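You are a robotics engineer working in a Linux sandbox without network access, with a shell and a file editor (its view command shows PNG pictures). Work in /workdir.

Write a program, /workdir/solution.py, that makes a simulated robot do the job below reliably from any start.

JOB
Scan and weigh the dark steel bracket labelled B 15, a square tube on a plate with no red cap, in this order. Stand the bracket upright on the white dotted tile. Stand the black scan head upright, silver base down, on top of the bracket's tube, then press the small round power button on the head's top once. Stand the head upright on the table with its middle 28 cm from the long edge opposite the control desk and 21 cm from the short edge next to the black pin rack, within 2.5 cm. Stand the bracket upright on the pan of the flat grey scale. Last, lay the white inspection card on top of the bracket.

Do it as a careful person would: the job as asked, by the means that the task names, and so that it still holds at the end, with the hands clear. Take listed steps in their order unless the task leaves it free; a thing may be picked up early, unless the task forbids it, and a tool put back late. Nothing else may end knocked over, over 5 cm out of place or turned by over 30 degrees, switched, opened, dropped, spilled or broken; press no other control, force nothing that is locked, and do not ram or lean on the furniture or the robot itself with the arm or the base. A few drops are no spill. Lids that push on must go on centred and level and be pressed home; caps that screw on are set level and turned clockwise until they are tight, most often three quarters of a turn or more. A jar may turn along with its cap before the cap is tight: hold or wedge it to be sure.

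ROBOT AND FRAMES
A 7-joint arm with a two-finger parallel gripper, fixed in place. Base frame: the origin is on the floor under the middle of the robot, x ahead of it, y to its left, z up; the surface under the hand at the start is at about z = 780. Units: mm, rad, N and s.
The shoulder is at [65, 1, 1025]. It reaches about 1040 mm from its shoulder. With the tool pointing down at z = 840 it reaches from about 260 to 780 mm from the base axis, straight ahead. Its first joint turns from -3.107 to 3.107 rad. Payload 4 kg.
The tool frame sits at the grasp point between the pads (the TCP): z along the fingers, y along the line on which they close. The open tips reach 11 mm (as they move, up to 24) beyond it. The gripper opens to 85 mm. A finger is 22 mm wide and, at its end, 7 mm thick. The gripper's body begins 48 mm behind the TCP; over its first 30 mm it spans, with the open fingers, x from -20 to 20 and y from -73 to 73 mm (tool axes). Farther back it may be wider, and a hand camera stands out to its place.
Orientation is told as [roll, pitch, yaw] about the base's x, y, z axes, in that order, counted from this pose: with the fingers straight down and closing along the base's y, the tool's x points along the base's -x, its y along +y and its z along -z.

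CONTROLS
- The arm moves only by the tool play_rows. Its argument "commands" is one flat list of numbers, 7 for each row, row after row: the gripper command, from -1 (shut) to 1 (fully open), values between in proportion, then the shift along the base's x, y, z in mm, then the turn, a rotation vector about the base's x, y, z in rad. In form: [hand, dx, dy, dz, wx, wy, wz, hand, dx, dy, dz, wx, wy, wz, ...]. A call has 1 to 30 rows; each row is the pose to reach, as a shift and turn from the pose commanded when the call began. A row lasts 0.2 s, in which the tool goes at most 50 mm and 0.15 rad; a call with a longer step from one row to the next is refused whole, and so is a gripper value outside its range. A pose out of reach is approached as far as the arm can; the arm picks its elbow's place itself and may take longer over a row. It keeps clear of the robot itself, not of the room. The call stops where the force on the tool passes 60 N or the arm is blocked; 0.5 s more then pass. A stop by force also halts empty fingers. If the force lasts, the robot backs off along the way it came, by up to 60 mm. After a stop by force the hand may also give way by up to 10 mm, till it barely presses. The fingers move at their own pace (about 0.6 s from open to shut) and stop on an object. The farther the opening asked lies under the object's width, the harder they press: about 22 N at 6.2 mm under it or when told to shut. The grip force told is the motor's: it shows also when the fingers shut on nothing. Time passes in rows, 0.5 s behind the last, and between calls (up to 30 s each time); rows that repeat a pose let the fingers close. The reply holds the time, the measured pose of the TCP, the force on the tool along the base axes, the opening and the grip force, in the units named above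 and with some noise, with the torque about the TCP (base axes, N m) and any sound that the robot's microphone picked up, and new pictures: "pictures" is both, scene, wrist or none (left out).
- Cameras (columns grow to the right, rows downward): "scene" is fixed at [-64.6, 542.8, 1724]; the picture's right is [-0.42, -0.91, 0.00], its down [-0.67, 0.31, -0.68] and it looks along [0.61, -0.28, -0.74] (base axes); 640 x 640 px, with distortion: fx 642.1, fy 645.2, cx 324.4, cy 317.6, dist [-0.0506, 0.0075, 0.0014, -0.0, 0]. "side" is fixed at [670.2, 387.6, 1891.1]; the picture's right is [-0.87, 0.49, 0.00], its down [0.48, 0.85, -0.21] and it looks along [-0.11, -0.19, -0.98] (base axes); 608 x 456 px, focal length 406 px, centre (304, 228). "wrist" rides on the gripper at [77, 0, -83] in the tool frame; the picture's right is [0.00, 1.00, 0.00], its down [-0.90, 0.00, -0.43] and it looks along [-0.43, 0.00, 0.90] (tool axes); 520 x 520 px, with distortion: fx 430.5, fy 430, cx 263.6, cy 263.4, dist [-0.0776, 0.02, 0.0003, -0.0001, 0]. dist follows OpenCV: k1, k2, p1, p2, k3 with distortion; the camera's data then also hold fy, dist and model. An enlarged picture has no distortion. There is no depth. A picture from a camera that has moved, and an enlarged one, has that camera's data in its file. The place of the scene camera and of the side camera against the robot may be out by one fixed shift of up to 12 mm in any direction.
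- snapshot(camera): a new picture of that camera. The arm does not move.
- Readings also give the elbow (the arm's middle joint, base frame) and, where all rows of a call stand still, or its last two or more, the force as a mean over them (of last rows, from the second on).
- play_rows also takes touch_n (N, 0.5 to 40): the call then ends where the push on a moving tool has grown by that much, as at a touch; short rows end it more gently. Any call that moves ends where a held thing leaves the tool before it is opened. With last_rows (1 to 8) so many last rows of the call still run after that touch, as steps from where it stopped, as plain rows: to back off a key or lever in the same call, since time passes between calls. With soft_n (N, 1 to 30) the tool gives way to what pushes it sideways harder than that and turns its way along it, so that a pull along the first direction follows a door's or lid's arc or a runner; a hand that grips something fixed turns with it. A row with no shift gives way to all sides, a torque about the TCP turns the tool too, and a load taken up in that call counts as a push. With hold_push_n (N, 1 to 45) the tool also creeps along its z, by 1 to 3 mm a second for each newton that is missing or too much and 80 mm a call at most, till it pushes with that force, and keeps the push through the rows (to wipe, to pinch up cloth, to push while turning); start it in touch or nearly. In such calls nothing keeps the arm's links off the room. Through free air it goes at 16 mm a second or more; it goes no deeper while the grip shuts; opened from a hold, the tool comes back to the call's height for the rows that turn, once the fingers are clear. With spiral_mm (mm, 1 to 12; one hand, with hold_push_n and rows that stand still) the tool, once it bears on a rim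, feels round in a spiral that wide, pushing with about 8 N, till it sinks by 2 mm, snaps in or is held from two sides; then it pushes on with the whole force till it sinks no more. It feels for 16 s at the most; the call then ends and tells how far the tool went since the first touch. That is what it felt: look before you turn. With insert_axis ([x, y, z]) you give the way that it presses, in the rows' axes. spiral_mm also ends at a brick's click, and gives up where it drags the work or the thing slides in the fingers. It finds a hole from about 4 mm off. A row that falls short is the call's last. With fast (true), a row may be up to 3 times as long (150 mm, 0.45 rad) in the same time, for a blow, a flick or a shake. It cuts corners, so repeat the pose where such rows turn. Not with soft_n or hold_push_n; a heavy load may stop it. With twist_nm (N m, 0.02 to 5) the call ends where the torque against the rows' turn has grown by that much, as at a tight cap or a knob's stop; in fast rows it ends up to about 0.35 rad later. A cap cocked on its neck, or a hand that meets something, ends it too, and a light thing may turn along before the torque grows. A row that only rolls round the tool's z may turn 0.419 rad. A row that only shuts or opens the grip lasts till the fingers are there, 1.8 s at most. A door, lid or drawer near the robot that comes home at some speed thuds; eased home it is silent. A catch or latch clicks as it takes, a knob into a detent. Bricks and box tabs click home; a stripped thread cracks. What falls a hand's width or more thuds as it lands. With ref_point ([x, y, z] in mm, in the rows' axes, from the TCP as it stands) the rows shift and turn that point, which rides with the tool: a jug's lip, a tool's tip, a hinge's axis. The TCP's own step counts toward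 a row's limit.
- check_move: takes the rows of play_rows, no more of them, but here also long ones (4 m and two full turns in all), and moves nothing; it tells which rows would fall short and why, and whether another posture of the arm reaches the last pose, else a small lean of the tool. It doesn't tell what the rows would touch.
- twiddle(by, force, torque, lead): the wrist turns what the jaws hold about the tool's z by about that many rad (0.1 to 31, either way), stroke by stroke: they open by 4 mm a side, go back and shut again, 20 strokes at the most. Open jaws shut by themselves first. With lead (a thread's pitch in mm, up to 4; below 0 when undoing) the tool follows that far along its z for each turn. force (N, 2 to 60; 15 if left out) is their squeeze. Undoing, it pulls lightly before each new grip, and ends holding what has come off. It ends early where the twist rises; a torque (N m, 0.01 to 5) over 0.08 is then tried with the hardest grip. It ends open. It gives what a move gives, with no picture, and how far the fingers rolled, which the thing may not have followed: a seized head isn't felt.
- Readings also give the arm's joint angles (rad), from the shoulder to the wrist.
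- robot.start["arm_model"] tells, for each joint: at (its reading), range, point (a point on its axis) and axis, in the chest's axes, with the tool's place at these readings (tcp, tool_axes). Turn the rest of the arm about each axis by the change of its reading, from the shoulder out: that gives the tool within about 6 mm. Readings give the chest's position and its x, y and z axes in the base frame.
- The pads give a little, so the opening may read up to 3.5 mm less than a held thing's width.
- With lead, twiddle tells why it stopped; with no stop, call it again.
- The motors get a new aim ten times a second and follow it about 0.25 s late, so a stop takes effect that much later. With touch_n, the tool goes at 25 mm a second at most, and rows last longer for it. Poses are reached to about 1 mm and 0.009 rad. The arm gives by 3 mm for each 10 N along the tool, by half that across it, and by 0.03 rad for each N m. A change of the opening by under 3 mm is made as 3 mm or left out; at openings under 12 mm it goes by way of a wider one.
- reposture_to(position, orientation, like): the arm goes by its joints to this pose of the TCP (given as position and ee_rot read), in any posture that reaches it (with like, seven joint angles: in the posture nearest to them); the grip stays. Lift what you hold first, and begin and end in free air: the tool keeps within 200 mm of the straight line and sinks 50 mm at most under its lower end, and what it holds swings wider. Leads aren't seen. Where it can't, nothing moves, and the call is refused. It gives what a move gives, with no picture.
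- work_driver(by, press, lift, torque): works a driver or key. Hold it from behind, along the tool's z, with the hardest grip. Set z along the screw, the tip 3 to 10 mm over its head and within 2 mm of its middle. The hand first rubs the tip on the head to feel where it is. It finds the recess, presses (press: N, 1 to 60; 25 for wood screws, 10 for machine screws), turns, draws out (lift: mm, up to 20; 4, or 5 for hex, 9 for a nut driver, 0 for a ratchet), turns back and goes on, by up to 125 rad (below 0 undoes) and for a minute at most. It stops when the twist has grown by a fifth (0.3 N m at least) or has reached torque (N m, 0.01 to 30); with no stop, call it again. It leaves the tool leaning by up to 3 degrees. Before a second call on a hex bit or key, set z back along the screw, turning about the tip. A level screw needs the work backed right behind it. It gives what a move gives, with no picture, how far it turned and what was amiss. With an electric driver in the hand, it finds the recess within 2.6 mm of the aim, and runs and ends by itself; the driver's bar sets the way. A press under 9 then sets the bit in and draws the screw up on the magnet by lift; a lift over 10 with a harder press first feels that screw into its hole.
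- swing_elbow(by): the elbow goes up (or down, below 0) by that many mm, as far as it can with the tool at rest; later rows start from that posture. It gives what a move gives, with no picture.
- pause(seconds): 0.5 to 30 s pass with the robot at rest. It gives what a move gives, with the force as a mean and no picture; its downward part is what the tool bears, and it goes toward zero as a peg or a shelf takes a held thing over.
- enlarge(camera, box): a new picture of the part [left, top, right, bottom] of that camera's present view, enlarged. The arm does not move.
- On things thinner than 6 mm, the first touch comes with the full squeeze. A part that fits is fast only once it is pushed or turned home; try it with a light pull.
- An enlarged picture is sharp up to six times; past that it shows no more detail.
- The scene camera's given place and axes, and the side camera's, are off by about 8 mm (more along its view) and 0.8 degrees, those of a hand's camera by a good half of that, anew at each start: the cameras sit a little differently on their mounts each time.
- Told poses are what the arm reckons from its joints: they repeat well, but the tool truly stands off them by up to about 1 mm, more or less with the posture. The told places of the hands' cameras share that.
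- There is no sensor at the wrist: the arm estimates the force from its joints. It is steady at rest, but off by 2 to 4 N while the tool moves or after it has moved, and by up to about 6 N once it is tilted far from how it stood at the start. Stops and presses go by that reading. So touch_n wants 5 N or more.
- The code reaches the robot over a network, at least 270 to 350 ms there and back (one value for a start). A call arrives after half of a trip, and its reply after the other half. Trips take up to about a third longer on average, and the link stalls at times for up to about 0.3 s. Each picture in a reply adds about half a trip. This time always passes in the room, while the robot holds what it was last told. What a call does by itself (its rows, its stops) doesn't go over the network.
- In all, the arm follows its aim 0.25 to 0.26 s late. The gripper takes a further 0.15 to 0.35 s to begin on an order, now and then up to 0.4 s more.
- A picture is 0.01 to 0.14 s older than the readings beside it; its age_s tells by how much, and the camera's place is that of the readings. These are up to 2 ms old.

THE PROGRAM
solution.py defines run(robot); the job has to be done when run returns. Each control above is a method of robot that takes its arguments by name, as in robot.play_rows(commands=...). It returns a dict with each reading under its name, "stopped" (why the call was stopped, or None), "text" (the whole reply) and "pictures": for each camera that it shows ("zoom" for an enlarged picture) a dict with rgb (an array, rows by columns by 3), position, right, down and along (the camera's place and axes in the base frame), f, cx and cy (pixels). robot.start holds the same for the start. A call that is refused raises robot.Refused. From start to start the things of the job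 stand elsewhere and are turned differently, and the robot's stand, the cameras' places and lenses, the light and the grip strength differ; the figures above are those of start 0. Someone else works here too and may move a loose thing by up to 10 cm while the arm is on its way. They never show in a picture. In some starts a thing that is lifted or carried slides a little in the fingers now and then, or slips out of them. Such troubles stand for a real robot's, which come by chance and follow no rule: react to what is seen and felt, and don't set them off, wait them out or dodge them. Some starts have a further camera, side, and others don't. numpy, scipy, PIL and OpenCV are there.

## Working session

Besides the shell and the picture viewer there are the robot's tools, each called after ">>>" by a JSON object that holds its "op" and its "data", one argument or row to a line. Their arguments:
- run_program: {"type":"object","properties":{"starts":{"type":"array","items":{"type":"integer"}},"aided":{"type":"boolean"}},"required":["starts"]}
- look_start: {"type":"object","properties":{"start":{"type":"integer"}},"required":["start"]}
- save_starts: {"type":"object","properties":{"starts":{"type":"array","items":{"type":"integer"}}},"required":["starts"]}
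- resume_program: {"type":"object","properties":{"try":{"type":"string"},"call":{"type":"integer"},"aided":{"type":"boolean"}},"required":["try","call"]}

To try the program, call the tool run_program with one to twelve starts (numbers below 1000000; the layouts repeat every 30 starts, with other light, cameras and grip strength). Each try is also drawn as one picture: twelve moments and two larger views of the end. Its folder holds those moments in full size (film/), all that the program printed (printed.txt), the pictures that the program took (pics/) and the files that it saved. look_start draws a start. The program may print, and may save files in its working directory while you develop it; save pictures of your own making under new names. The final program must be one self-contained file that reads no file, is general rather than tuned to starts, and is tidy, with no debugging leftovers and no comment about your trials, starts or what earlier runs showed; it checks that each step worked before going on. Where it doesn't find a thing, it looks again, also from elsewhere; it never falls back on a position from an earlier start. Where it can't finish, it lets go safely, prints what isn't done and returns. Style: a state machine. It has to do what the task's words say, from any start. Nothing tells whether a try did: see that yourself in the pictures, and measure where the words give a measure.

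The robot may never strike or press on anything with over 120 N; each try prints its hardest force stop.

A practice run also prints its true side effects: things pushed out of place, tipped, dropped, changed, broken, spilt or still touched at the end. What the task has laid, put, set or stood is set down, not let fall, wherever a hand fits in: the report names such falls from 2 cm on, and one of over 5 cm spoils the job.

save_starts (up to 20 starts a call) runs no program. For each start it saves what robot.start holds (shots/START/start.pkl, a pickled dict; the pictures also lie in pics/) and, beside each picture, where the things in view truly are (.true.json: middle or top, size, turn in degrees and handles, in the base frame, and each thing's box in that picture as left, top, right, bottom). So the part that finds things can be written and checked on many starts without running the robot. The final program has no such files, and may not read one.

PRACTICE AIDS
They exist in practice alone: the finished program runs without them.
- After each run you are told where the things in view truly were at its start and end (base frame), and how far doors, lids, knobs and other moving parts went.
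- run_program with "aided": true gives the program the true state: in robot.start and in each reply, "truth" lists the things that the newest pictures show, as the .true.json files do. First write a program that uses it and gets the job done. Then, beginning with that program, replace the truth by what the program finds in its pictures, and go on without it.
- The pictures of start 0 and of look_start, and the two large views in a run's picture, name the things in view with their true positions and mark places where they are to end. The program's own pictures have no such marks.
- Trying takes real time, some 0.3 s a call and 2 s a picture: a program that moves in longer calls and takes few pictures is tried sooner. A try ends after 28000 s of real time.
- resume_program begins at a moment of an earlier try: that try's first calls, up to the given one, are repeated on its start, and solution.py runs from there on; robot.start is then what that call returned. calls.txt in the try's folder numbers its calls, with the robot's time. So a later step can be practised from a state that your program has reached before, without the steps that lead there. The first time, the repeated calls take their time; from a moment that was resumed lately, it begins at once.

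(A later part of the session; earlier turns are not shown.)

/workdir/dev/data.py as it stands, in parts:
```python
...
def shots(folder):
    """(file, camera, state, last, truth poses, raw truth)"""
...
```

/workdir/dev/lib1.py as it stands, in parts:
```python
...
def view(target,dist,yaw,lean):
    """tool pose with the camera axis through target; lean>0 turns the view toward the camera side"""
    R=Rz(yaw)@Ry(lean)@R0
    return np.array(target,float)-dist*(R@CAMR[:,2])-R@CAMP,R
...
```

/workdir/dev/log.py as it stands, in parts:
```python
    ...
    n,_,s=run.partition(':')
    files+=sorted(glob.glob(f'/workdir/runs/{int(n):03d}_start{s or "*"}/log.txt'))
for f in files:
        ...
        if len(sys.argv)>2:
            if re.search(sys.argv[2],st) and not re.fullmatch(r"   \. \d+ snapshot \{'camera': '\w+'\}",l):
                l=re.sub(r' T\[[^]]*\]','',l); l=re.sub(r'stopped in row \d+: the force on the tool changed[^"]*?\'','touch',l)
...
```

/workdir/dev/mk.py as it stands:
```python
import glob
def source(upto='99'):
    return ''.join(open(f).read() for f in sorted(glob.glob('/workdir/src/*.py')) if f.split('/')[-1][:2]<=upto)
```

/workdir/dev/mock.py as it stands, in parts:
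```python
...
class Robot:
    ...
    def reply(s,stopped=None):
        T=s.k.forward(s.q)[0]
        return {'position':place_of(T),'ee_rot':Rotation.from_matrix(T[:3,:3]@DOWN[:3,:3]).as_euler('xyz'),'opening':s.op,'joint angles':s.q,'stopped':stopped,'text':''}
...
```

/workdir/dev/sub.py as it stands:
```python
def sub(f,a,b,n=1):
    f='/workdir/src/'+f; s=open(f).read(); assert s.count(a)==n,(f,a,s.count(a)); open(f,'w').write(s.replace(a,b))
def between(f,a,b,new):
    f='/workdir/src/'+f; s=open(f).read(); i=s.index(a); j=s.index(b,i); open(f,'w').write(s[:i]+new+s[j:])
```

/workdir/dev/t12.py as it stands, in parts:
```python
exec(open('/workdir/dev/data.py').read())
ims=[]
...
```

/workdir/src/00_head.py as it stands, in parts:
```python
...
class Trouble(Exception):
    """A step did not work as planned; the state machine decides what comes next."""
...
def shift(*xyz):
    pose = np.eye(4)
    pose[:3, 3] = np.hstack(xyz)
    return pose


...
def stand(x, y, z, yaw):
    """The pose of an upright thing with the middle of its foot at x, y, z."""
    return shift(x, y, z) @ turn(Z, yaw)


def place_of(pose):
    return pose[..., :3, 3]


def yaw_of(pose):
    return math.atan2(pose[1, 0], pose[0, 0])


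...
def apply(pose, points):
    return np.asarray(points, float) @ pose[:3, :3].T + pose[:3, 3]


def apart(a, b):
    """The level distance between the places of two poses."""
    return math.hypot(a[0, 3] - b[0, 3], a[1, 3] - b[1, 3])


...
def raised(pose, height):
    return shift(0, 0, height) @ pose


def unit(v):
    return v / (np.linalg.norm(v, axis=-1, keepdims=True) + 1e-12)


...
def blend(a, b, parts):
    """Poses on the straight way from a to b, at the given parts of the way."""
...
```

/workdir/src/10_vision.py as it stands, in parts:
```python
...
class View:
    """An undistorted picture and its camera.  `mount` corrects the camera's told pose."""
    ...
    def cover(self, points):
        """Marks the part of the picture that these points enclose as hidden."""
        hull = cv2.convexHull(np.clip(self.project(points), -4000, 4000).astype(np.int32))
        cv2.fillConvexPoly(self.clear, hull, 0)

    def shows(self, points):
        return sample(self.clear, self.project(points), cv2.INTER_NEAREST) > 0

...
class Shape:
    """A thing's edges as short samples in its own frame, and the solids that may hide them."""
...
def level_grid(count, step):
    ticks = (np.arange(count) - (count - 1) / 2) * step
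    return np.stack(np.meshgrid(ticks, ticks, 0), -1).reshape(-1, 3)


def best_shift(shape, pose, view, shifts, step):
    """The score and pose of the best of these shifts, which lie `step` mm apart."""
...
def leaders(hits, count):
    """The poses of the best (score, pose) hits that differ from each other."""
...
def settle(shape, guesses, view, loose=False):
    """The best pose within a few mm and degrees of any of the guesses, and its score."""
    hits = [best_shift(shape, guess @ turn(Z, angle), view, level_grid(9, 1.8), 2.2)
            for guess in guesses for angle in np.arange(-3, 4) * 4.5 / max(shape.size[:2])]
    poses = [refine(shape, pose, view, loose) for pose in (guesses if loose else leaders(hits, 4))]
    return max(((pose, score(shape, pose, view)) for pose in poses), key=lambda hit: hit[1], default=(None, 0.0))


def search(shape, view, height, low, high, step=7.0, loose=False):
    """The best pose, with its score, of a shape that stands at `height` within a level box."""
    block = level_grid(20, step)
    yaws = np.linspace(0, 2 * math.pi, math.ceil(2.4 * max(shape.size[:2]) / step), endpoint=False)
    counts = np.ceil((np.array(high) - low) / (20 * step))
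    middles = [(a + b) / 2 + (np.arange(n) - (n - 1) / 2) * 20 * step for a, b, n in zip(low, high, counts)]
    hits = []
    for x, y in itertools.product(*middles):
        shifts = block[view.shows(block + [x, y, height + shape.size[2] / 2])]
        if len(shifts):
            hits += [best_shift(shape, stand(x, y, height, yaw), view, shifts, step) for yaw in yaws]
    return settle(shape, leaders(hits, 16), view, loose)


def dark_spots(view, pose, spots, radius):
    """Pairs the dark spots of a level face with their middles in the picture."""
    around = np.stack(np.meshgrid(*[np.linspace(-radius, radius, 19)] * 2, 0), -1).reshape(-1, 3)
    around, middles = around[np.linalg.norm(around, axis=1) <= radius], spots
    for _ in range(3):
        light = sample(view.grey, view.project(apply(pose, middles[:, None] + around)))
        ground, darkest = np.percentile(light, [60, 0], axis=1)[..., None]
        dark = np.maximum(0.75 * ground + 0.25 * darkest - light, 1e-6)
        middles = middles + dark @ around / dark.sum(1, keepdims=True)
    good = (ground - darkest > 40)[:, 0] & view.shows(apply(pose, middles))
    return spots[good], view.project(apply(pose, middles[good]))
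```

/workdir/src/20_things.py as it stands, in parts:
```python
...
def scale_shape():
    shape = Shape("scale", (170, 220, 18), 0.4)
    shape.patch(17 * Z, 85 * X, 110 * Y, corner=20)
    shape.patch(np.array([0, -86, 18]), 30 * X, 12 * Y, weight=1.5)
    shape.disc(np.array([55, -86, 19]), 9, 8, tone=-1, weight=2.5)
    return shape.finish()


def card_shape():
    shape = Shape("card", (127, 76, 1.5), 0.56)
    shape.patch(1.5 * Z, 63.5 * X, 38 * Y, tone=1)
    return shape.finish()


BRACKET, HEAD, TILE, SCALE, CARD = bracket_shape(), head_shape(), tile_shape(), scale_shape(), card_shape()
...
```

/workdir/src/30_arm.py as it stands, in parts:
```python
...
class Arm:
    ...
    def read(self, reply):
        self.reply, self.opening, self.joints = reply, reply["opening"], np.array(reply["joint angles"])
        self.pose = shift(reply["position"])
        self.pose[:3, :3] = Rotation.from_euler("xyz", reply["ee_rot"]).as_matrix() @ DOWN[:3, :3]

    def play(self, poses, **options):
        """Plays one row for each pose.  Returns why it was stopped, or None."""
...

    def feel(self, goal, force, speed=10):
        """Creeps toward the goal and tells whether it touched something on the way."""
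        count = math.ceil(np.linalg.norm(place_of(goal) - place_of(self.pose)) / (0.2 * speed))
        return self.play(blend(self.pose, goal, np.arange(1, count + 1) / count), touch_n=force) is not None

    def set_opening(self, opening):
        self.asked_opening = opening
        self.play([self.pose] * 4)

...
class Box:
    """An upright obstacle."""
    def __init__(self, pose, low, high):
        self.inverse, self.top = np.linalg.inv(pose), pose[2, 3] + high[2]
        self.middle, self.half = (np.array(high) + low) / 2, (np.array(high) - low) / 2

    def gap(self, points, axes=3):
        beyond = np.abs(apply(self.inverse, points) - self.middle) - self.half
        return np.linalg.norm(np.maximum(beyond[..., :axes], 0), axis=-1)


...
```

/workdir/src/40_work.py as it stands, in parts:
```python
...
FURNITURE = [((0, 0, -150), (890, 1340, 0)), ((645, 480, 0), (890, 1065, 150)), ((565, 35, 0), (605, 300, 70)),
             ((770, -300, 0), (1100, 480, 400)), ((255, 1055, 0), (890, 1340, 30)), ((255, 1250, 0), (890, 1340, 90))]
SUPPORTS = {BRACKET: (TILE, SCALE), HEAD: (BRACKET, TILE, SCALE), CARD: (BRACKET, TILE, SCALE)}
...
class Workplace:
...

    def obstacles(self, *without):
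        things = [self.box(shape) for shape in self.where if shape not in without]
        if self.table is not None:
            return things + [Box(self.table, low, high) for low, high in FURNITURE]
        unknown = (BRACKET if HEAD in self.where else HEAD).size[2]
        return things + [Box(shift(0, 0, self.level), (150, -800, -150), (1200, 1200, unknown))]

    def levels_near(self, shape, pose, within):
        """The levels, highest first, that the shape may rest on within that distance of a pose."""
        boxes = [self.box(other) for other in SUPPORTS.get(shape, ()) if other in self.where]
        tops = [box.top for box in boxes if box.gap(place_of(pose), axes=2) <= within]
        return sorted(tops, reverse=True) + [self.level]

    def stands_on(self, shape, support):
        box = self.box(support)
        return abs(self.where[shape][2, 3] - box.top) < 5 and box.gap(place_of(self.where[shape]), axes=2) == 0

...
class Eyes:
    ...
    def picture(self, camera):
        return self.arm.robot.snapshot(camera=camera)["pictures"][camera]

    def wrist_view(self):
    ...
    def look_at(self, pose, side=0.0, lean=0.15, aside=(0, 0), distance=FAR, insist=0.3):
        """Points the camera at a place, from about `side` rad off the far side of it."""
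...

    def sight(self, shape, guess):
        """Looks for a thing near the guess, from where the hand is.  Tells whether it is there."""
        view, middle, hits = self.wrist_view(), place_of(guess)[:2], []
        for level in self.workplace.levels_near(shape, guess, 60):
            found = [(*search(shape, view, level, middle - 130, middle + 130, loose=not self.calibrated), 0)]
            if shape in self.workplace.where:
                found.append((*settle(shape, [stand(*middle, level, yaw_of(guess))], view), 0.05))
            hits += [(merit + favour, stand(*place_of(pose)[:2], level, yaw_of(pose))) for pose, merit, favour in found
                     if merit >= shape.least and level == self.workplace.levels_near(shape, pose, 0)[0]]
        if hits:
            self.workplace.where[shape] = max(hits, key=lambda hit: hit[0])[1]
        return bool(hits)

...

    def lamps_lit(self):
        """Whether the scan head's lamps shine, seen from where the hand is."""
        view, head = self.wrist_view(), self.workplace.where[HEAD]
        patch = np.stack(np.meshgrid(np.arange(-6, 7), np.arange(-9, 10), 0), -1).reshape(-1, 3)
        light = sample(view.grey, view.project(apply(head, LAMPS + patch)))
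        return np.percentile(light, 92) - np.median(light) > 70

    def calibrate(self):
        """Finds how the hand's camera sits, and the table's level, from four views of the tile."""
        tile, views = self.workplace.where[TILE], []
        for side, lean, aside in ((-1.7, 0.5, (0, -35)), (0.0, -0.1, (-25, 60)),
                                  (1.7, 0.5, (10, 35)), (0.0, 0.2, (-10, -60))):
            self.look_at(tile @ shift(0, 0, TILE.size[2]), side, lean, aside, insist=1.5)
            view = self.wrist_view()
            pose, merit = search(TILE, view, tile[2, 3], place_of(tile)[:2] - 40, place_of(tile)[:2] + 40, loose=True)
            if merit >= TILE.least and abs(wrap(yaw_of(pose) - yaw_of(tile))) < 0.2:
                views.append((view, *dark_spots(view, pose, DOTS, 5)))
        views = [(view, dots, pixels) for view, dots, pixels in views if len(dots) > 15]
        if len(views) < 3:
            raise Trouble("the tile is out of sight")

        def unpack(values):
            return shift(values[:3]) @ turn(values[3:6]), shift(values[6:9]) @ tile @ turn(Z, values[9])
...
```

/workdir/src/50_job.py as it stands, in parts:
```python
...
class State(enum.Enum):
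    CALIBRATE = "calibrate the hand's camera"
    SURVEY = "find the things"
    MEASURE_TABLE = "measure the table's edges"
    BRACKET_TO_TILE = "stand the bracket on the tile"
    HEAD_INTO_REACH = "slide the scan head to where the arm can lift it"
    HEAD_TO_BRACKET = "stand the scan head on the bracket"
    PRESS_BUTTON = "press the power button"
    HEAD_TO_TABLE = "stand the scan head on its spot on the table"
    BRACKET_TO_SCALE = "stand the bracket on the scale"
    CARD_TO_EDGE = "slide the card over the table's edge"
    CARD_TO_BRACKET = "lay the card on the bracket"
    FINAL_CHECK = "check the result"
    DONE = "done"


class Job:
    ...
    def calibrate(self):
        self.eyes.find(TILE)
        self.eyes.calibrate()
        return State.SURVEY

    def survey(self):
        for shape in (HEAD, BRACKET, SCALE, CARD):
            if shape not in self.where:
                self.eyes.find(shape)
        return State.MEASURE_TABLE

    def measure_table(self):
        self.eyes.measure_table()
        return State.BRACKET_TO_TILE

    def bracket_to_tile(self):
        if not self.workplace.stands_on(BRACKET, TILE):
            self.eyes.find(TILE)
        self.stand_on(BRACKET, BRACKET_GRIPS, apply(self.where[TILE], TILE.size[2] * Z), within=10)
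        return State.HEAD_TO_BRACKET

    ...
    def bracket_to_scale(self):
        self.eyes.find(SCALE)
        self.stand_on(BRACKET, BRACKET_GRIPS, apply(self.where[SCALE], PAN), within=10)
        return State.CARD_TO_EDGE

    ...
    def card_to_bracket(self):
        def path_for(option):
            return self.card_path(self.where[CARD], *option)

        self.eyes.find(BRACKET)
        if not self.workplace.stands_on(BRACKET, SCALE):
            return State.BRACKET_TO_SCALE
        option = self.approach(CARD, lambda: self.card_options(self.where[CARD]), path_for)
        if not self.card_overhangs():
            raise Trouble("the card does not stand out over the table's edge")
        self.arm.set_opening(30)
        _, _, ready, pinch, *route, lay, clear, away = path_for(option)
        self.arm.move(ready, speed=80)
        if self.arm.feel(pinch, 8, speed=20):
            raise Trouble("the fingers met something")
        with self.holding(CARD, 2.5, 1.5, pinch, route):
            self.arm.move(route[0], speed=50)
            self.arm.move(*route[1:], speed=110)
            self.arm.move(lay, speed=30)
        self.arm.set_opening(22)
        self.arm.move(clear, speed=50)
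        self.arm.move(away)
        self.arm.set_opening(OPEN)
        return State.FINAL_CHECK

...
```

```bash
cd /workdir; python3 dev/log.py 17:102 head_into | sed -n 2,26p | cut -c1-190; python3 dev/log.py 17:104 bracket_to_tile | sed -n 12,48p | cut -c1-200
```

```text
STATE head_into_reach cpu 25
 PLAN 1.3 [(0.0, 74.0, 0), [588.34, 88.68, 779.83], 0.0, 0] [-0.4 0.8 -0.  0.7 -0.6 1.7 -1.3] cpu 0.3
 53 151s repo 0 p[671.9, -58.4, 1111.6] F[-0.6, 0.0, -0.7] op 85.2 0.1
 SEE scan head 0.76 [717.  88.6 779.8] -90 err [-1.  0.6 -0.2] -0.3
 SIGHT scan head [716.9 88.6 779.8] err [-1.1 0.6 -0.2] -0.4
 55 155s play 9 p[709.4, 20.4, 999.5] F[0.6, -0.1, -1.7] op 85.2 0.1
 SEE scan head 0.82 [717.8 89. 779.8] -90 err [-0.2 1. -0.2] -0.3
 SIGHT scan head [717.9 86.8 779.8] err [-0.1 -1.2 -0.2] -0.2
 57 158s play 8 p[718.4, 58.2, 942.5] F[-0.7, 0.0, -0.3] op 85.2 0.0
confirm scan head 0.75 2.0
 59 162s play 13 {'touch_n': 10} p[717.5, 86.1, 902.2] F[-1.6, -2.0, -0.8] op 85.2 0.0
 60 165s play 4 p[717.9, 85.8, 903.1] F[-1.0, -2.4, 3.3] op 74.1 35.4
 61 166s play 5 p[717.8, 85.7, 903.1] F[-0.2, -4.1, -5.4] op 74.1 35.2
 62 171s play 21 p[588.5, 91.2, 903.8] F[0.2, -0.6, -17.5] op 74.1 35.7  [scan head (589.0, 94.0, 869.0, -90.0, 0)]
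 63 174s play 6 {'touch_n': 8} p[588.4, 92.1, 903.4] F[-1.7, 3.8, 0.2] op 74.1 35.4
 64 175s play 4 p[588.4, 92.1, 903.4] F[-1.9, 3.6, 0.7] op 74.1 35.0
 65 179s play 13 p[716.7, 83.0, 903.3] F[-2.4, 0.1, -0.9] op 74.1 35.5  [scan head (717.0, 85.0, 868.0, -91.0, 0)]
 66 180s play 6 {'touch_n': 8} p[717.9, 82.8, 903.3] F[-0.1, 0.1, 0.1] op 74.1 35.5 ['touch]
Could not slide the scan head to where the arm can lift it: there is nothing to set it on.
 67 182s play 4 p[717.9, 82.7, 903.3] F[0.3, 0.2, 0.1] op 85.2 0.0
 68 186s play 16 p[717.5, 47.6, 1071.8] F[-1.7, -0.8, -0.9] op 85.2 0.2
 69 188s play 4 p[717.5, 47.6, 1071.6] F[-1.6, -0.5, -0.9] op 85.2 0.0
STATE head_into_reach cpu 31
 PLAN 0.4 [(0.0, 74.0, 0), [588.4, 123.06, 779.83], 0.0, 0] None cpu 0.3
 72 201s play 17 p[671.0, -64.1, 1111.6] F[0.5, -0.1, -0.9] op 85.2 0.1
 SEE bracket 0.65 [328.5 -77.8 780.7] -86 err [ 1.3 -0.5 0.7] -1.0
 SIGHT bracket [328.5 -77.9 780.7] err [ 1.3 -0.6 0.7] -0.7
 41 112s play 8 p[341.7, -76.5, 877.0] F[-0.4, -1.6, -0.4] op 85.2 0.0
confirm bracket 0.63 0.9
 43 116s play 13 {'touch_n': 10} p[328.6, -78.3, 828.5] F[-1.4, 0.7, -0.3] op 85.2 0.0
 44 119s play 4 p[329.0, -78.5, 829.0] F[-1.6, -1.5, 2.8] op 60.0 25.5
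 45 121s play 8 p[328.0, -77.2, 856.0] F[0.2, 0.2, -4.9] op 60.0 25.9  [bracket (327.0, -85.0, 842.0, -85.0, 1)]
 46 125s play 20 p[368.8, 160.2, 875.3] F[-0.8, -0.9, 2.9] op 0.0 19.4 ['stopped in row 14: the held thing left the tool; the commanded pose is'] [bracket (360.0, 117.0, 815.0, -72.0, 0)]
 47 127s play 4 p[368.6, 159.7, 875.3] F[-0.9, -0.4, 2.9] op 0.0 19.9
Could not stand the bracket on the tile: a move was cut short (stopped in row 14: the held thing left the tool; the commanded pose is now the measured one).
 48 129s play 4 p[368.8, 158.8, 874.5] F[-0.7, 0.7, -0.5] op 22.0 0.1
 49 133s play 16 p[383.8, 160.8, 1052.8] F[-1.8, -1.5, -1.0] op 22.0 0.1
 50 136s play 4 p[383.9, 160.8, 1052.5] F[-2.0, -1.5, -0.9] op 85.2 0.0
STATE bracket_to_tile cpu 20
 PLAN 0.0 [0.65] None cpu 0.1
 51 139s play 10 p[414.1, 271.0, 1045.5] F[-0.7, -2.0, -0.6] op 85.2 0.1
 SEE tile 0.95 [383.1 246.9 780.7] 179 err [ 0.1 -0.1 0.7] -0.3
 SIGHT tile [383.1 246.9 780.7] err [ 0.1 -0.1 0.7] -0.2
 PLAN 0.0 [(0.0, 57.5, 0), [383.06, 246.91, 796.68], 0.0, 0] None cpu 0.6
 53 146s play 26 p[369.0, 159.0, 1089.1] F[-1.6, -1.3, -1.6] op 85.2 0.0
 SEE bracket 0.53 [357.8 122.5 796.7] -70 err [ 0.5 -1.8 16.7] 2.0
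 SEE bracket 0.75 [357.6 124. 780.7] -72 err [ 0.3 -0.3 0.7] -0.2
 SIGHT bracket [357.6 124. 780.7] err [ 0.3 -0.3 0.7] -0.2
 PLAN 0.0 [(0.0, 57.5, 0), [383.06, 246.91, 796.68], 0.0, 0] None cpu 0.6
 55 153s play 22 p[357.2, 123.7, 1088.9] F[-1.8, -0.6, -0.2] op 85.2 0.1
 SEE bracket 0.61 [357.6 123.9 780.7] -73 err [ 0.3 -0.4 0.7] -1.0
 SIGHT bracket [357.6 123.8 780.7] err [ 0.3 -0.5 0.7] -0.8
 57 157s play 9 p[357.2, 123.7, 948.2] F[-1.4, 0.0, -0.7] op 85.2 0.1
 SEE bracket 0.67 [357.4 123.8 780.7] -73 err [ 0.1 -0.5 0.7] -0.9
 SIGHT bracket [357.4 123.8 780.7] err [ 0.1 -0.5 0.7] -0.8
 59 160s play 8 p[357.7, 123.9, 878.7] F[-0.4, -1.7, 0.7] op 85.2 0.0  [bracket (365.0, 56.0, 815.0, -71.0, 0)]
confirm bracket 0.1 10.0
Could not stand the bracket on the tile: the bracket is not where it was seen.
 61 162s play 4 p[357.7, 123.9, 878.9] F[-0.6, -1.6, 0.7] op 85.2 0.0
 62 167s play 16 p[357.7, 124.1, 1058.6] F[0.3, -0.2, -0.7] op 85.2 0.0
 63 168s play 4 p[357.8, 124.0, 1058.5] F[0.2, -0.1, -0.5] op 85.2 0.1
STATE bracket_to_tile cpu 23
```

```bash
cd /workdir; export OMP_NUM_THREADS=1 OPENBLAS_NUM_THREADS=1
cat > dev/missed.py <<'E'
"""python3 dev/missed.py out regex run:start ... : montage of the wrist pictures whose SIGHT line matches."""
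exec(open('/workdir/dev/data.py').read())
import re
ims=[]
for run in sys.argv[3:]:
  for folder in sorted(glob.glob(f'/workdir/runs/{int(run.split(":")[0]):03d}_start{run.partition(":")[2] or "*"}')):
    S=shots(folder); i=-1
    for l in open(folder+'/log.txt'):
        if re.match(r'   \. \d+ snapshot',l): i+=1
        if l.startswith('STATE'): st=l.split()[1]
        if l.startswith(('  SIGHT','confirm')) and re.search(sys.argv[2],st+l):
            im=cv2.resize(cv2.imread(S[i][0]),(320,320),interpolation=cv2.INTER_AREA); cv2.putText(im,folder.split('start')[-1]+' '+S[i][0].split('/')[-1][:3]+' '+st,(3,14),0,0.45,(0,0,255),1); ims.append(im)
ims=ims[:20]; ims+=[np.zeros((320,320,3),np.uint8)]*(-len(ims)%5)
cv2.imwrite(sys.argv[1],np.vstack([np.hstack(ims[i:i+5]) for i in range(0,len(ims),5)]))
E
python3 dev/missed.py /tmp/a.png 'card_to_edge.*(MISSED|-5\d\d\.)|scale MISSED|scale \[998' 17:103 17:96 17:92 17:93 17:97 17:100 17:95; python3 dev/log.py 17:103 card_to_edge | sed -n 2,45p | grep -v '^ [0-9]' | cut -c1-140
```

```text
STATE card_to_edge cpu 40
 PLAN 0.2 [1.02] None cpu 0.1
 SEE card 0.83 [537.5 340.3 779.3] 24 err [ 0.5 0.3 -0.7] 0.1
 SIGHT card [537.5 340.3 779.3] err [ 0.5 0.3 -0.7] 0.1
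 PLAN 2.5 [[288.0, 660.27, 779.26], 0.79, 1, -1.05, 0] None cpu 1.0
 PLAN 0.0 [2.09, 0.0] None cpu 0.7
 SEE card 0.88 [536.7 340.1 779.3] 24 err [-0.3 0.1 -0.7] 0.2
 SIGHT card [536.7 340.1 779.3] err [-0.3 0.1 -0.7] 0.2
 SEE card 0.91 [536.7 340.3 779.3] 24 err [-0.3 0.3 -0.7] 0.1
 SIGHT card [536.7 340.3 779.3] err [-0.3 0.3 -0.7] 0.1
 SEE card 0.86 [460. 438.4 779.3] 25 err [-1.  0.4 -0.7] -0.3
 SIGHT card [460.1 438.4 779.3] err [-0.9 0.4 -0.7] -0.3
 PLAN 0.0 [0.0, 0.0] None cpu 0.7
 SEE card 0.93 [461. 438.1 779.3] 25 err [-0.  0.1 -0.7] -0.3
 SIGHT card [461. 438.1 779.3] err [-0.  0.1 -0.7] -0.3
 SEE card 0.96 [461.3 438.3 779.3] 25 err [ 0.3 0.3 -0.7] -0.4
 SIGHT card [461.3 438.3 779.3] err [ 0.3 0.3 -0.7] -0.4
 SEE card 0.95 [387.4 530. 779.3] 29 err [ 0.4 -0. -0.7] 0.6
 SIGHT card [387.4 530. 779.3] err [ 0.4 -0. -0.7] 0.6
 PLAN 0.0 [4.71, 0.0] None cpu 0.7
 SEE card 0.96 [387.2 529.8 779.3] -152 err [ 0.2 -0.2 -0.7] 0.3
 SIGHT card [387.2 529.8 779.3] err [ 0.2 -0.2 -0.7] 0.3
```

View /tmp/a.png

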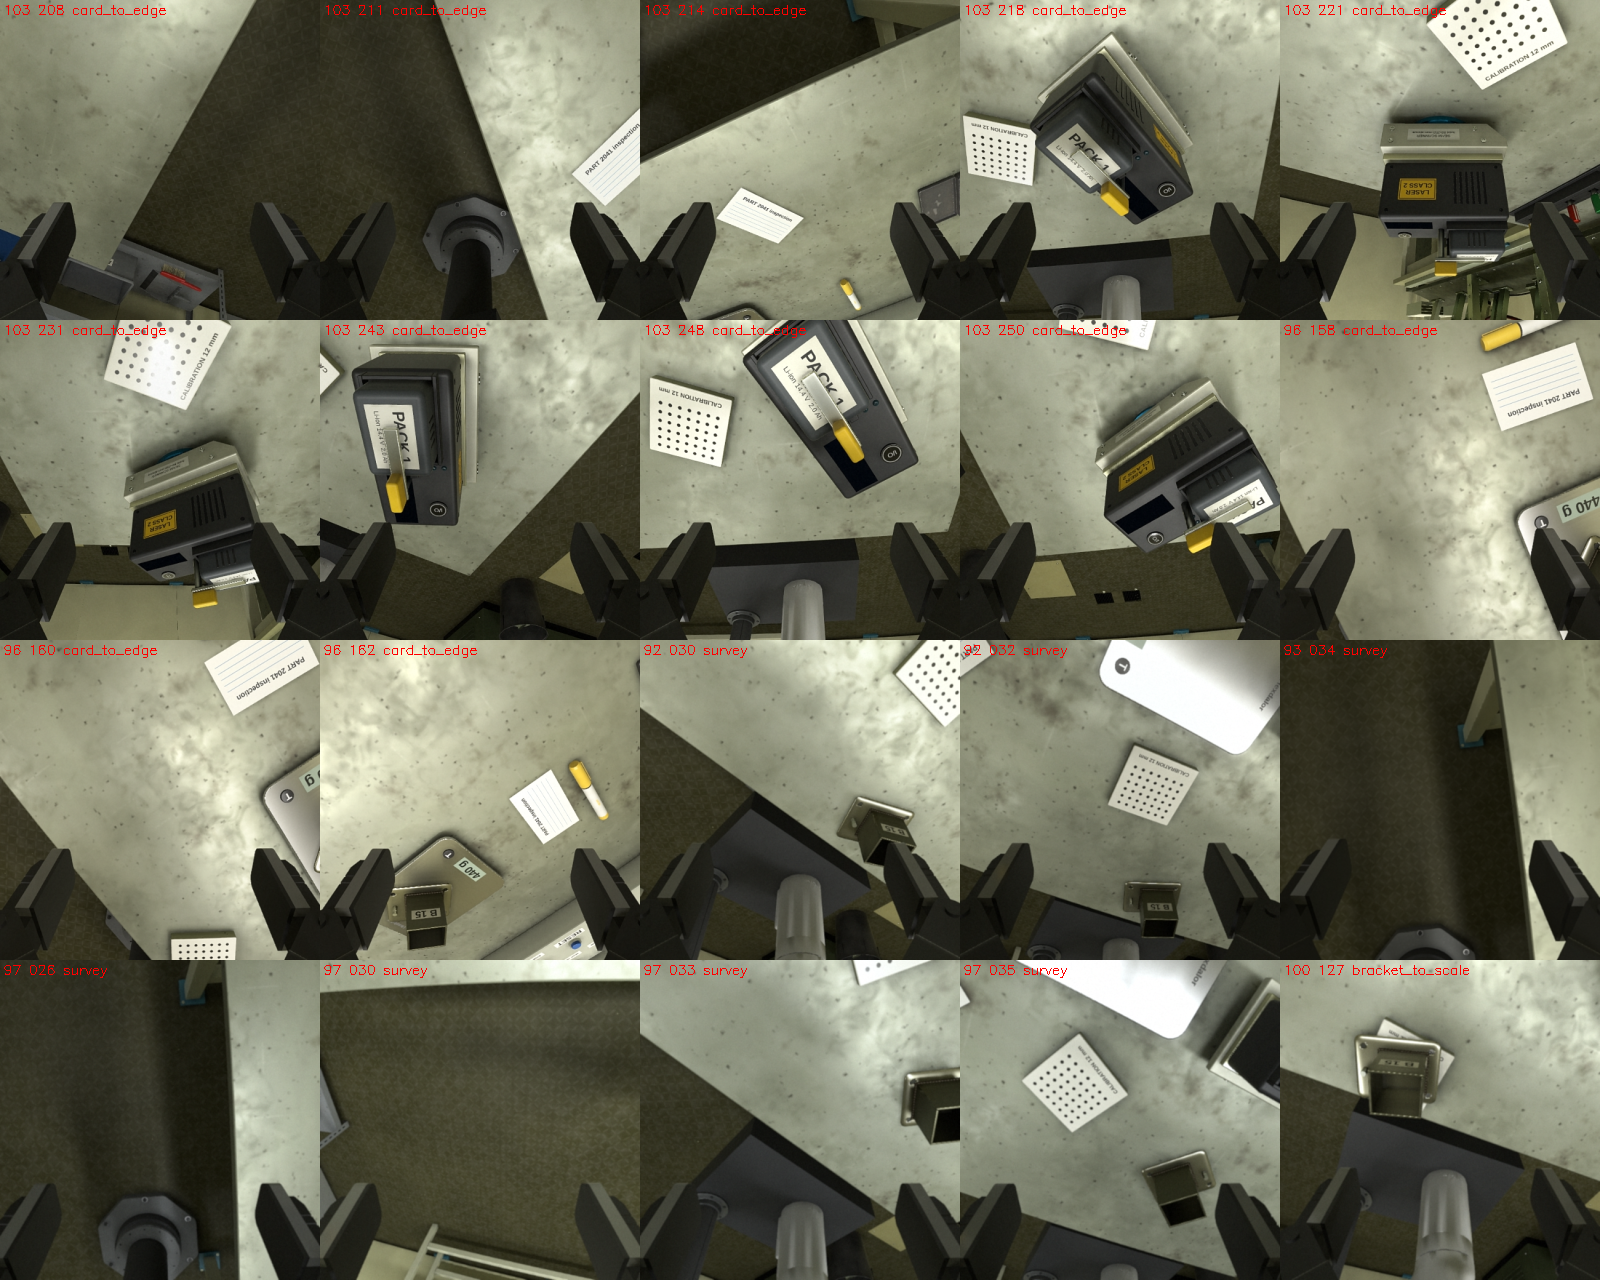

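```bash
cd /workdir; python3 dev/log.py 17:103 card_to_edge | sed -n 46,80p | cut -c1-170; python3 dev/log.py 17:96 card_to_edge | sed -n 2,36p | cut -c1-150; for s in 92 93 97 100 95; do echo $s; grep -E 'SEE scale' runs/017_start$s/log.txt | cut -c1-80; done
```

```text
 160 435s play 8 p[408.8, 541.3, 923.5] F[-0.3, -1.4, 0.6] op 85.2 0.1
 SEE card 0.96 [387.2 529.4 779.3] -152 err [ 0.2 -0.6 -0.7] 0.4
 SIGHT card [387.2 529.5 779.3] err [ 0.2 -0.5 -0.7] 0.4
 162 438s play 4 p[408.8, 541.3, 923.5] F[-0.4, -1.7, 0.7] op 33.5 0.2
 163 440s play 10 p[407.9, 540.9, 814.1] F[0.4, 0.2, -0.7] op 33.5 0.0  [card (447.0, 516.0, 781.0, 29.0, 0)]
 164 443s play 10 {'touch_n': 6} p[408.5, 541.3, 805.5] F[0.1, -0.4, 0.3] op 33.5 0.0 ['touch]
 165 444s play 3 {'hold_push_n': 12} p[408.8, 542.0, 804.7] F[-1.6, -1.7, 10.7] op 34.1 1.7  [card (447.0, 517.0, 782.0, 29.0, 2)]
 166 450s play 23 {'hold_push_n': 12} p[314.2, 667.5, 802.9] F[4.2, -6.6, 10.0] op 34.1 0.8  [card (447.0, 518.0, 781.0, 29.0, 0)]
 167 452s play 6 p[309.1, 669.6, 813.2] F[1.3, -0.2, -0.5] op 33.5 0.1
 168 454s play 4 p[309.2, 669.6, 813.4] F[1.4, -0.3, -0.4] op 85.2 0.0
 169 458s play 11 p[296.1, 633.5, 1020.2] F[0.2, -1.1, -0.7] op 85.2 0.1
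 SEE card 0.36 [309.6 600.8 779.3] 90 err [-137.4  82.8  -0.7] 60.8
 SIGHT card MISSED
 PLAN 0.0 [1.24] None cpu 0.1
 171 464s play 26 p[275.8, 623.1, 1036.5] F[-0.2, 0.5, -0.8] op 85.2 0.0
 172 466s play 2 p[275.4, 622.3, 1037.2] F[0.6, -0.9, -0.2] op 85.2 0.1
 SEE card 0.36 [309.1 723.7 779.3] -90 err [-137.9 205.7  -0.7] 60.9
 SIGHT card MISSED
 PLAN 0.0 [2.74] None cpu 0.1
 174 471s play 20 p[240.5, 634.9, 1034.4] F[1.0, 0.2, 1.2] op 85.2 0.1
 SEE card 0.34 [308. 517.9 779.3] 90 err [-139.  -0.1  -0.7] 61.3
 SIGHT card MISSED
 SEE card 0.53 [556.6 -72.5 779.3] -148 err [ 109.6 -590.5  -0.7] 2.6
 PLAN 0.0 [-0.15] None cpu 0.1
 177 479s play 26 p[526.3, 59.7, 1036.0] F[0.0, -0.8, -1.0] op 85.2 0.0
 178 481s play 8 p[595.1, -78.7, 1036.6] F[-0.3, 0.8, 0.6] op 85.2 0.0
 SEE card 0.57 [488.4 -3.6 779.3] -150 err [ 41.4 -521.6  -0.7] 1.2
 SIGHT card [488.4 -3.6 779.3] err [ 41.4 -521.6  -0.7] 1.2
 PLAN 3.2 [1.57, 0.52] None cpu 1.6
 180 490s play 26 p[452.6, 105.6, 997.2] F[2.2, -0.4, 0.2] op 85.2 0.0
 181 491s play 1 p[452.7, 105.7, 997.2] F[2.5, -0.2, 0.4] op 85.2 0.0
 SEE card 0.52 [500.9 98.3 779.3] 158 err [ 53.9 -419.7  -0.7] -51.2
 SIGHT card MISSED
 PLAN 0.0 [-0.01] None cpu 0.1
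 183 498s play 26 p[527.1, -4.5, 1037.0] F[0.3, 0.3, -1.4] op 85.2 0.1
STATE card_to_edge cpu 34
 PLAN 0.0 [0.79] None cpu 0.1
 111 308s play 20 p[555.4, 500.8, 1031.3] F[1.0, -0.9, 1.1] op 85.3 0.3
 SEE card 0.92 [605.2 551.2 779.9] 180 err [ 1.2 -0.8 -0.1] -0.1
 SIGHT card [605.2 551.2 779.9] err [ 1.2 -0.8 -0.1] -0.1
 PLAN 1.5 [[289.25, 711.65, 779.93], 0.79, 1, -1.05, 0] None cpu 0.6
 PLAN 1.3 [1.05, -0.35] None cpu 1.5
 113 313s play 7 p[592.8, 488.1, 1013.6] F[0.5, 0.4, 1.0] op 85.3 0.1
 SEE card 0.93 [605.1 551.3 779.9] -0 err [ 1.1 -0.7 -0.1] -0.0
 SIGHT card [605.1 551.3 779.9] err [ 1.1 -0.7 -0.1] -0.1
 115 316s play 8 p[609.4, 517.6, 919.5] F[1.4, -1.7, 1.2] op 85.3 0.1
 SEE card 0.94 [605.2 551.4 779.9] 180 err [ 1.2 -0.6 -0.1] -0.0
 SIGHT card [605.2 551.4 779.9] err [ 1.2 -0.6 -0.1] -0.0
 117 319s play 4 p[609.3, 517.6, 919.8] F[-0.2, -0.9, 1.0] op 34.6 0.1
 118 322s play 10 p[631.0, 554.0, 816.6] F[1.1, -0.7, 1.7] op 34.6 0.0  [card (645.0, 625.0, 781.0, 177.0, 0)]
 119 325s play 9 {'touch_n': 6} p[630.5, 554.0, 805.1] F[0.6, -0.7, 0.6] op 34.6 0.1 ['touch]
 120 327s play 3 {'hold_push_n': 12} p[632.1, 555.3, 805.0] F[-2.7, -5.2, 8.7] op 34.9 0.6
 121 332s play 20 {'hold_push_n': 12} p[512.3, 619.7, 805.0] F[-0.8, -2.9, 11.8] op 33.8 0.3
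 122 334s play 6 p[510.0, 619.1, 814.3] F[1.5, -1.9, 0.9] op 33.5 0.0
 123 337s play 4 p[510.0, 619.1, 814.5] F[1.5, -1.8, 0.9] op 85.3 0.1
 124 340s play 11 p[480.2, 547.4, 1013.3] F[0.5, -0.3, 0.2] op 85.3 0.1
 SEE card 0.53 [629. 625.6 779.9] 177 err [-16.  0.6 -0.1] -0.5
 SIGHT card MISSED
 PLAN 0.0 [0.96] None cpu 0.1
 126 343s play 7 p[451.2, 564.3, 1033.5] F[1.1, -1.9, 1.9] op 85.3 0.1
 SEE card 0.45 [621.7 651.5 779.9] -94 err [-23.3 26.5 -0.1] 89.3
 SIGHT card MISSED
 PLAN 0.0 [2.46] None cpu 0.1
 128 348s play 20 p[422.2, 583.5, 1031.6] F[2.0, -0.8, 0.5] op 85.3 0.1
 SEE card 0.51 [627.6 624.9 779.9] 176 err [-17.4 -0.1 -0.1] -0.7
 SIGHT card MISSED
 SEE card 0.63 [640. 616.8 779.9] -4 err [-5. -8.2 -0.1] -0.6
 PLAN 0.0 [0.82] None cpu 0.1
 131 356s play 21 p[572.1, 544.6, 1021.5] F[1.6, -0.5, 1.4] op 85.3 0.0
 SEE card 0.94 [646.2 625. 779.9] -4 err [ 1.2 -0. -0.1] -0.6
92
  SEE scale 0.57 [993.1 810.3 780.2] 97 err [293.1 606.3   0.2] -83.1
  SEE scale 0.56 [992.9 810.5 780.2] 97 err [292.9 606.5   0.2] -82.9
  SEE scale 0.27 [286.9 133.5 780.2] 0 err [-413.1  -70.5    0.2] -179.8
  SEE scale 0.37 [700.6 203.8 780.2] 179 err [ 0.6 -0.2  0.2] -0.8
  SEE scale 0.61 [699.5 203.7 780.2] 179 err [-0.5 -0.3  0.2] -0.7
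  SEE scale 0.69 [699.4 204.  780.2] 179 err [-0.6  0.   0.2] -0.6
93
  SEE scale 0.66 [179.8 852.6 780.7] 180 err [-531.2  522.6    0.7] -0.3
  SEE scale 0.27 [181.  906.3 780.7] 180 err [-530.   576.3    0.7] -0.1
  SEE scale 0.69 [698.4 307.  780.7] 180 err [-12.6 -23.    0.7] -0.0
  SEE scale 0.64 [712.7 329.7 780.7] -180 err [ 1.7 -0.3  0.7] 0.3
  SEE scale 0.75 [712.8 329.9 780.7] -179 err [ 1.8 -0.1  0.7] 0.5
97
  SEE scale 0.61 [127.2 763.4 780.5] 180 err [-572.8  454.4    0.5] -0.0
  SEE scale 0.27 [128.7 660.7 780.5] -3 err [-571.3  351.7    0.5] 176.6
  SEE scale 0.60 [127.1 763.6 780.5] -180 err [-572.9  454.6    0.5] 0.0
  SEE scale 0.27 [135.8 668.2 780.5] -0 err [-564.2  359.2    0.5] 180.0
  SEE scale 0.27 [316.3 372.8 780.5] 180 err [-383.7   63.8    0.5] -0.2
  SEE scale 0.35 [656.7 240.6 780.5] -0 err [-43.3 -68.4   0.5] 179.9
  SEE scale 0.68 [698.4 308.  780.5] 180 err [-1.6 -1.   0.5] -0.4
  SEE scale 0.69 [699.9 308.4 780.5] -180 err [-0.1 -0.6  0.5] 0.2
100
  SEE scale 0.55 [1006.6  835.9  779.9] 99 err [379.6 555.9  -0.1] -80.6
  SEE scale 0.55 [1006.2  835.9  779.9] 100 err [379.2 555.9  -0.1] -80.3
  SEE scale 0.41 [315.8 110.1 779.9] 178 err [-311.2 -169.9   -0.1] -2.0
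  SEE scale 0.31 [287.9  94.1 779.9] 180 err [-339.1 -185.9   -0.1] -0.0
  SEE scale 0.30 [263.8 110.1 779.9] 180 err [-363.2 -169.9   -0.1] -0.3
  SEE scale 0.63 [641.5 283.7 779.9] 179 err [14.5  3.7 -0.1] -1.0
  SEE scale 0.62 [626.2 279.8 779.9] 180 err [-0.8 -0.2 -0.1] -0.3
95
  SEE scale 0.51 [975.4 773.5 781. ] -89 err [327.4 443.5   1. ] 90.9
  SEE scale 0.43 [1015.9  860.4  781. ] -176 err [367.9 530.4   1. ] 3.5
  SEE scale 0.52 [975.8 773.8 781. ] 90 err [327.8 443.8   1. ] -89.8
  SEE scale 0.46 [998.5 900.6 781. ] 90 err [350.5 570.6   1. ] -90.1
  SEE scale 0.65 [615.  333.4 781. ] -180 err [-33.    3.4   1. ] 0.4
  SEE scale 0.64 [648.3 330.1 781. ] -179 err [0.3 0.1 1. ] 0.7
```

```bash
cd /workdir; export OMP_NUM_THREADS=1 OPENBLAS_NUM_THREADS=1
python3 - <<'E'
exec(open('/workdir/dev/sub.py').read())
f='10_vision.py'
between(f,"def search(shape","def dark_spots",'''def search(shape, view, middle, within, allowed=None, step=7.0, loose=False):
    """The best pose, with its score, of a shape that stands level with `middle` and near it."""
    block = level_grid(20, step)
    yaws = np.linspace(0, 2 * math.pi, math.ceil(2.4 * max(shape.size[:2]) / step), endpoint=False)
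    hits = []
    for centre in middle + level_grid(math.ceil(within / (10 * step)), 20 * step):
        good = view.shows(centre + block + shape.size[2] / 2 * Z)
        shifts = block[good & allowed(centre + block) if allowed else good]
        if len(shifts):
            hits += [best_shift(shape, stand(*centre, yaw), view, shifts, step) for yaw in yaws]
    return settle(shape, leaders(hits, 16), view, loose)


''')
f='20_things.py'
sub(f,'Shape("scale", (170, 220, 18), 0.4)','Shape("scale", (170, 220, 18), 0.5)')
sub(f,'Shape("card", (127, 76, 1.5), 0.56)','Shape("card", (127, 76, 1.5), 0.65)')
f='30_arm.py'
between(f,"    def feel(self","    def set_opening",'''    def feel(self, goal, force, speed=10):
        """Creeps toward the goal and tells whether it touched something on the way."""
        way, before = place_of(goal) - place_of(self.pose), np.array(self.reply["wrist_force"])
        count = math.ceil(np.linalg.norm(way) / (0.2 * speed))
        stopped = self.play(blend(self.pose, goal, np.arange(1, count + 1) / count), touch_n=force)
        return stopped is not None or (before - self.reply["wrist_force"]) @ unit(way) > force

''')
sub(f,'''        self.inverse, self.top = np.linalg.inv(pose), pose[2, 3] + high[2]
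''','''        self.inverse, self.top = np.linalg.inv(pose), pose[2, 3] + high[2]
        self.corners = apply(pose, list(itertools.product(*zip(low, high))))
''')
f='40_work.py'
between(f,"    def levels_near(self","    def stands_on",'''    def supports_near(self, shape, pose):
        return [other for other in SUPPORTS.get(shape, ())
                if other in self.where and self.box(other).gap(place_of(pose), axes=2) < 60]

    def ground(self, shape, points):
        """The level at which the shape would rest at these points; 0 where it can't be."""
        levels = np.full(np.shape(points)[:-1], self.level)
        if self.table is not None:
            levels *= Box(self.table, *FURNITURE[0]).gap(points, axes=2) < 5
            for box in self.obstacles(shape, *CARRIED[shape]):
                if box.top > self.level + 40 or box.corners[0, 2] > self.level + 5:
                    pass
        return levels

''')
E
grep -n "levels_near" src/*.py
```

```text
src/40_work.py:129:        for level in self.workplace.levels_near(shape, guess, 60):
src/40_work.py:134:                     if merit >= shape.least and level == self.workplace.levels_near(shape, pose, 0)[0]]
src/50_job.py:302:            self.where[shape] = stand(*place_of(pose)[:2], self.workplace.levels_near(shape, pose, 0)[0], yaw_of(pose))
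```

```bash
cd /workdir; export OMP_NUM_THREADS=1 OPENBLAS_NUM_THREADS=1
python3 - <<'E'
exec(open('/workdir/dev/sub.py').read())
f='40_work.py'
between(f,"    def obstacles(self","    def stands_on",'''    def furniture(self):
        return [Box(self.table, low, high) for low, high in FURNITURE]

    def obstacles(self, *without):
        """Until all things are found, each place on the table may hold the tallest one missing."""
        boxes = [self.box(shape) for shape in self.where if shape not in without]
        unknown = max((shape.size[2] for shape in (HEAD, BRACKET) if shape not in self.where), default=0)
        if self.table is None:
            return boxes + [Box(shift(0, 0, self.level), (150, -800, -150), (1200, 1200, unknown))]
        return boxes + self.furniture() + [Box(self.table, (0, 0, 0), (*FURNITURE[0][1][:2], unknown))]

    def supports_near(self, shape, pose, within):
        return [other for other in SUPPORTS.get(shape, ())
                if other in self.where and self.box(other).gap(place_of(pose), axes=2) < within]

    def ground(self, shape, points):
        """The level at which the shape would rest at these points; 0 where it can't be."""
        levels = np.full(np.shape(points)[:-1], self.level)
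        for box in [self.box(other) for other in SUPPORTS.get(shape, ()) if other in self.where]:
            levels = np.maximum(levels, box.top * (box.gap(points, axes=2) == 0))
        if self.table is not None:
            table, *fixed = self.furniture()
            free = [box.gap(points, axes=2) > 0 for box in fixed if box.top > self.level + 50]
            levels = levels * np.all(free + [table.gap(points, axes=2) < 5], 0)
        return levels

''')
between(f,"    def sight(self","    def lamps_lit",'''    def match(self, shape, view, guess, within, step=7.0):
        """The best score and pose of a thing near the guess.  Its last known pose is favoured."""
        workplace, hits = self.workplace, [(0.0, guess)]
        supports = workplace.supports_near(shape, guess, 60)
        for other in (HEAD, BRACKET):
            if other in workplace.where and other not in [shape, *supports]:
                view.cover(workplace.box(other).corners)
        for level in [workplace.level] + [workplace.box(other).top for other in supports]:
            def allowed(points):
                return workplace.ground(shape, points) == level

            middle = np.r_[place_of(guess)[:2], level]
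            found = [(*search(shape, view, middle, within, allowed, step, loose=not self.calibrated), 0.0)]
            if guess is workplace.where.get(shape):
                found.append((*settle(shape, [stand(*middle, yaw_of(guess))], view), 0.05))
            hits += [(merit + favour, stand(*place_of(pose)[:2], level, yaw_of(pose)))
                     for pose, merit, favour in found if merit and allowed(place_of(pose))]
        return max(hits, key=lambda hit: hit[0])

    def sight(self, shape):
        """Looks for a thing near its last known place, from where the hand is.  Tells if it is seen."""
        merit, pose = self.match(shape, self.wrist_view(), self.workplace.where[shape], 130)
        if merit >= shape.least:
            self.workplace.where[shape] = pose
        return merit >= shape.least

    def confirm(self, shape):
        """Tells, from close by, whether a thing is still where it was last seen."""
        return settle(shape, [self.workplace.where[shape]], self.wrist_view())[1] > 0.25

    def guesses(self, shape):
        """Places to look for a thing: where it was, where the scene camera sees it, everywhere."""
        level = self.workplace.level
        if shape in self.workplace.where:
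            yield self.workplace.where[shape], 0.0
            yield self.workplace.where[shape], 1.5
        for side in (0.0, -1.5):
            yield self.match(shape, View(self.picture("scene")), shift(560, 180, level), 700, step=9)[1], side
        for y, x in itertools.product((250, 500, 750, 0, -250), (400, 700)):
            yield shift(x, y, level), 0.0

    def find(self, shape):
        """Looks about till the thing is seen clearly, near the middle of a picture."""
        for guess, side in self.guesses(shape):
            with contextlib.suppress(Trouble):
                for _ in range(2):
                    self.look_at(raised(guess, shape.size[2] / 2), side)
                    merit, pose = self.match(shape, self.wrist_view(), guess, 270)
                    if merit >= shape.least and apart(pose, guess) < 70:
                        self.workplace.where[shape] = pose
                        return
                    if merit < 0.7 * shape.least or apart(pose, guess) < 70:
                        break
                    guess = pose
        raise Trouble(f"the {shape.name} is nowhere to be seen")

''')
sub(f,"search(TILE, view, tile[2, 3], place_of(tile)[:2] - 40, place_of(tile)[:2] + 40, loose=True)","search(TILE, view, place_of(tile), 70, loose=True)")

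f='50_job.py'
sub(f,'''    SURVEY = "find the things"
    MEASURE_TABLE = "measure the table's edges"
''','''    MEASURE_TABLE = "measure the table's edges"
    SURVEY = "find the things"
''')
between(f,"        self.eyes.calibrate()\n","    def bracket_to_tile",'''        self.eyes.calibrate()
        return State.MEASURE_TABLE

    def measure_table(self):
        self.eyes.measure_table()
        return State.SURVEY

    def survey(self):
        for shape in (HEAD, SCALE, CARD, BRACKET):
            if shape not in self.where:
                self.eyes.find(shape)
        return State.BRACKET_TO_TILE

''')
sub(f,'''        self.eyes.find(SCALE)
        self.stand_on''','''        if not self.workplace.stands_on(BRACKET, SCALE):
            self.eyes.find(SCALE)
        self.stand_on''')
sub(f,'''            self.where[shape] = stand(*place_of(pose)[:2], self.workplace.levels_near(shape, pose, 0)[0], yaw_of(pose))''',
'''            level = max(self.workplace.ground(shape, place_of(pose)), self.workplace.level)
            self.where[shape] = stand(*place_of(pose)[:2], level, yaw_of(pose))''')
E
sed -n '/def press_button/,/def head_to_table/p' src/50_job.py >/dev/null; grep -n "sight(" src/50_job.py
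```

```text
225:            if not self.eyes.sight(shape, expected):
230:                if self.eyes.sight(shape, expected) and not differs(expected, self.where[shape]):
279:        if not self.eyes.sight(shape, self.where[shape]):
382:        if not self.eyes.sight(CARD, self.where[CARD]):
```

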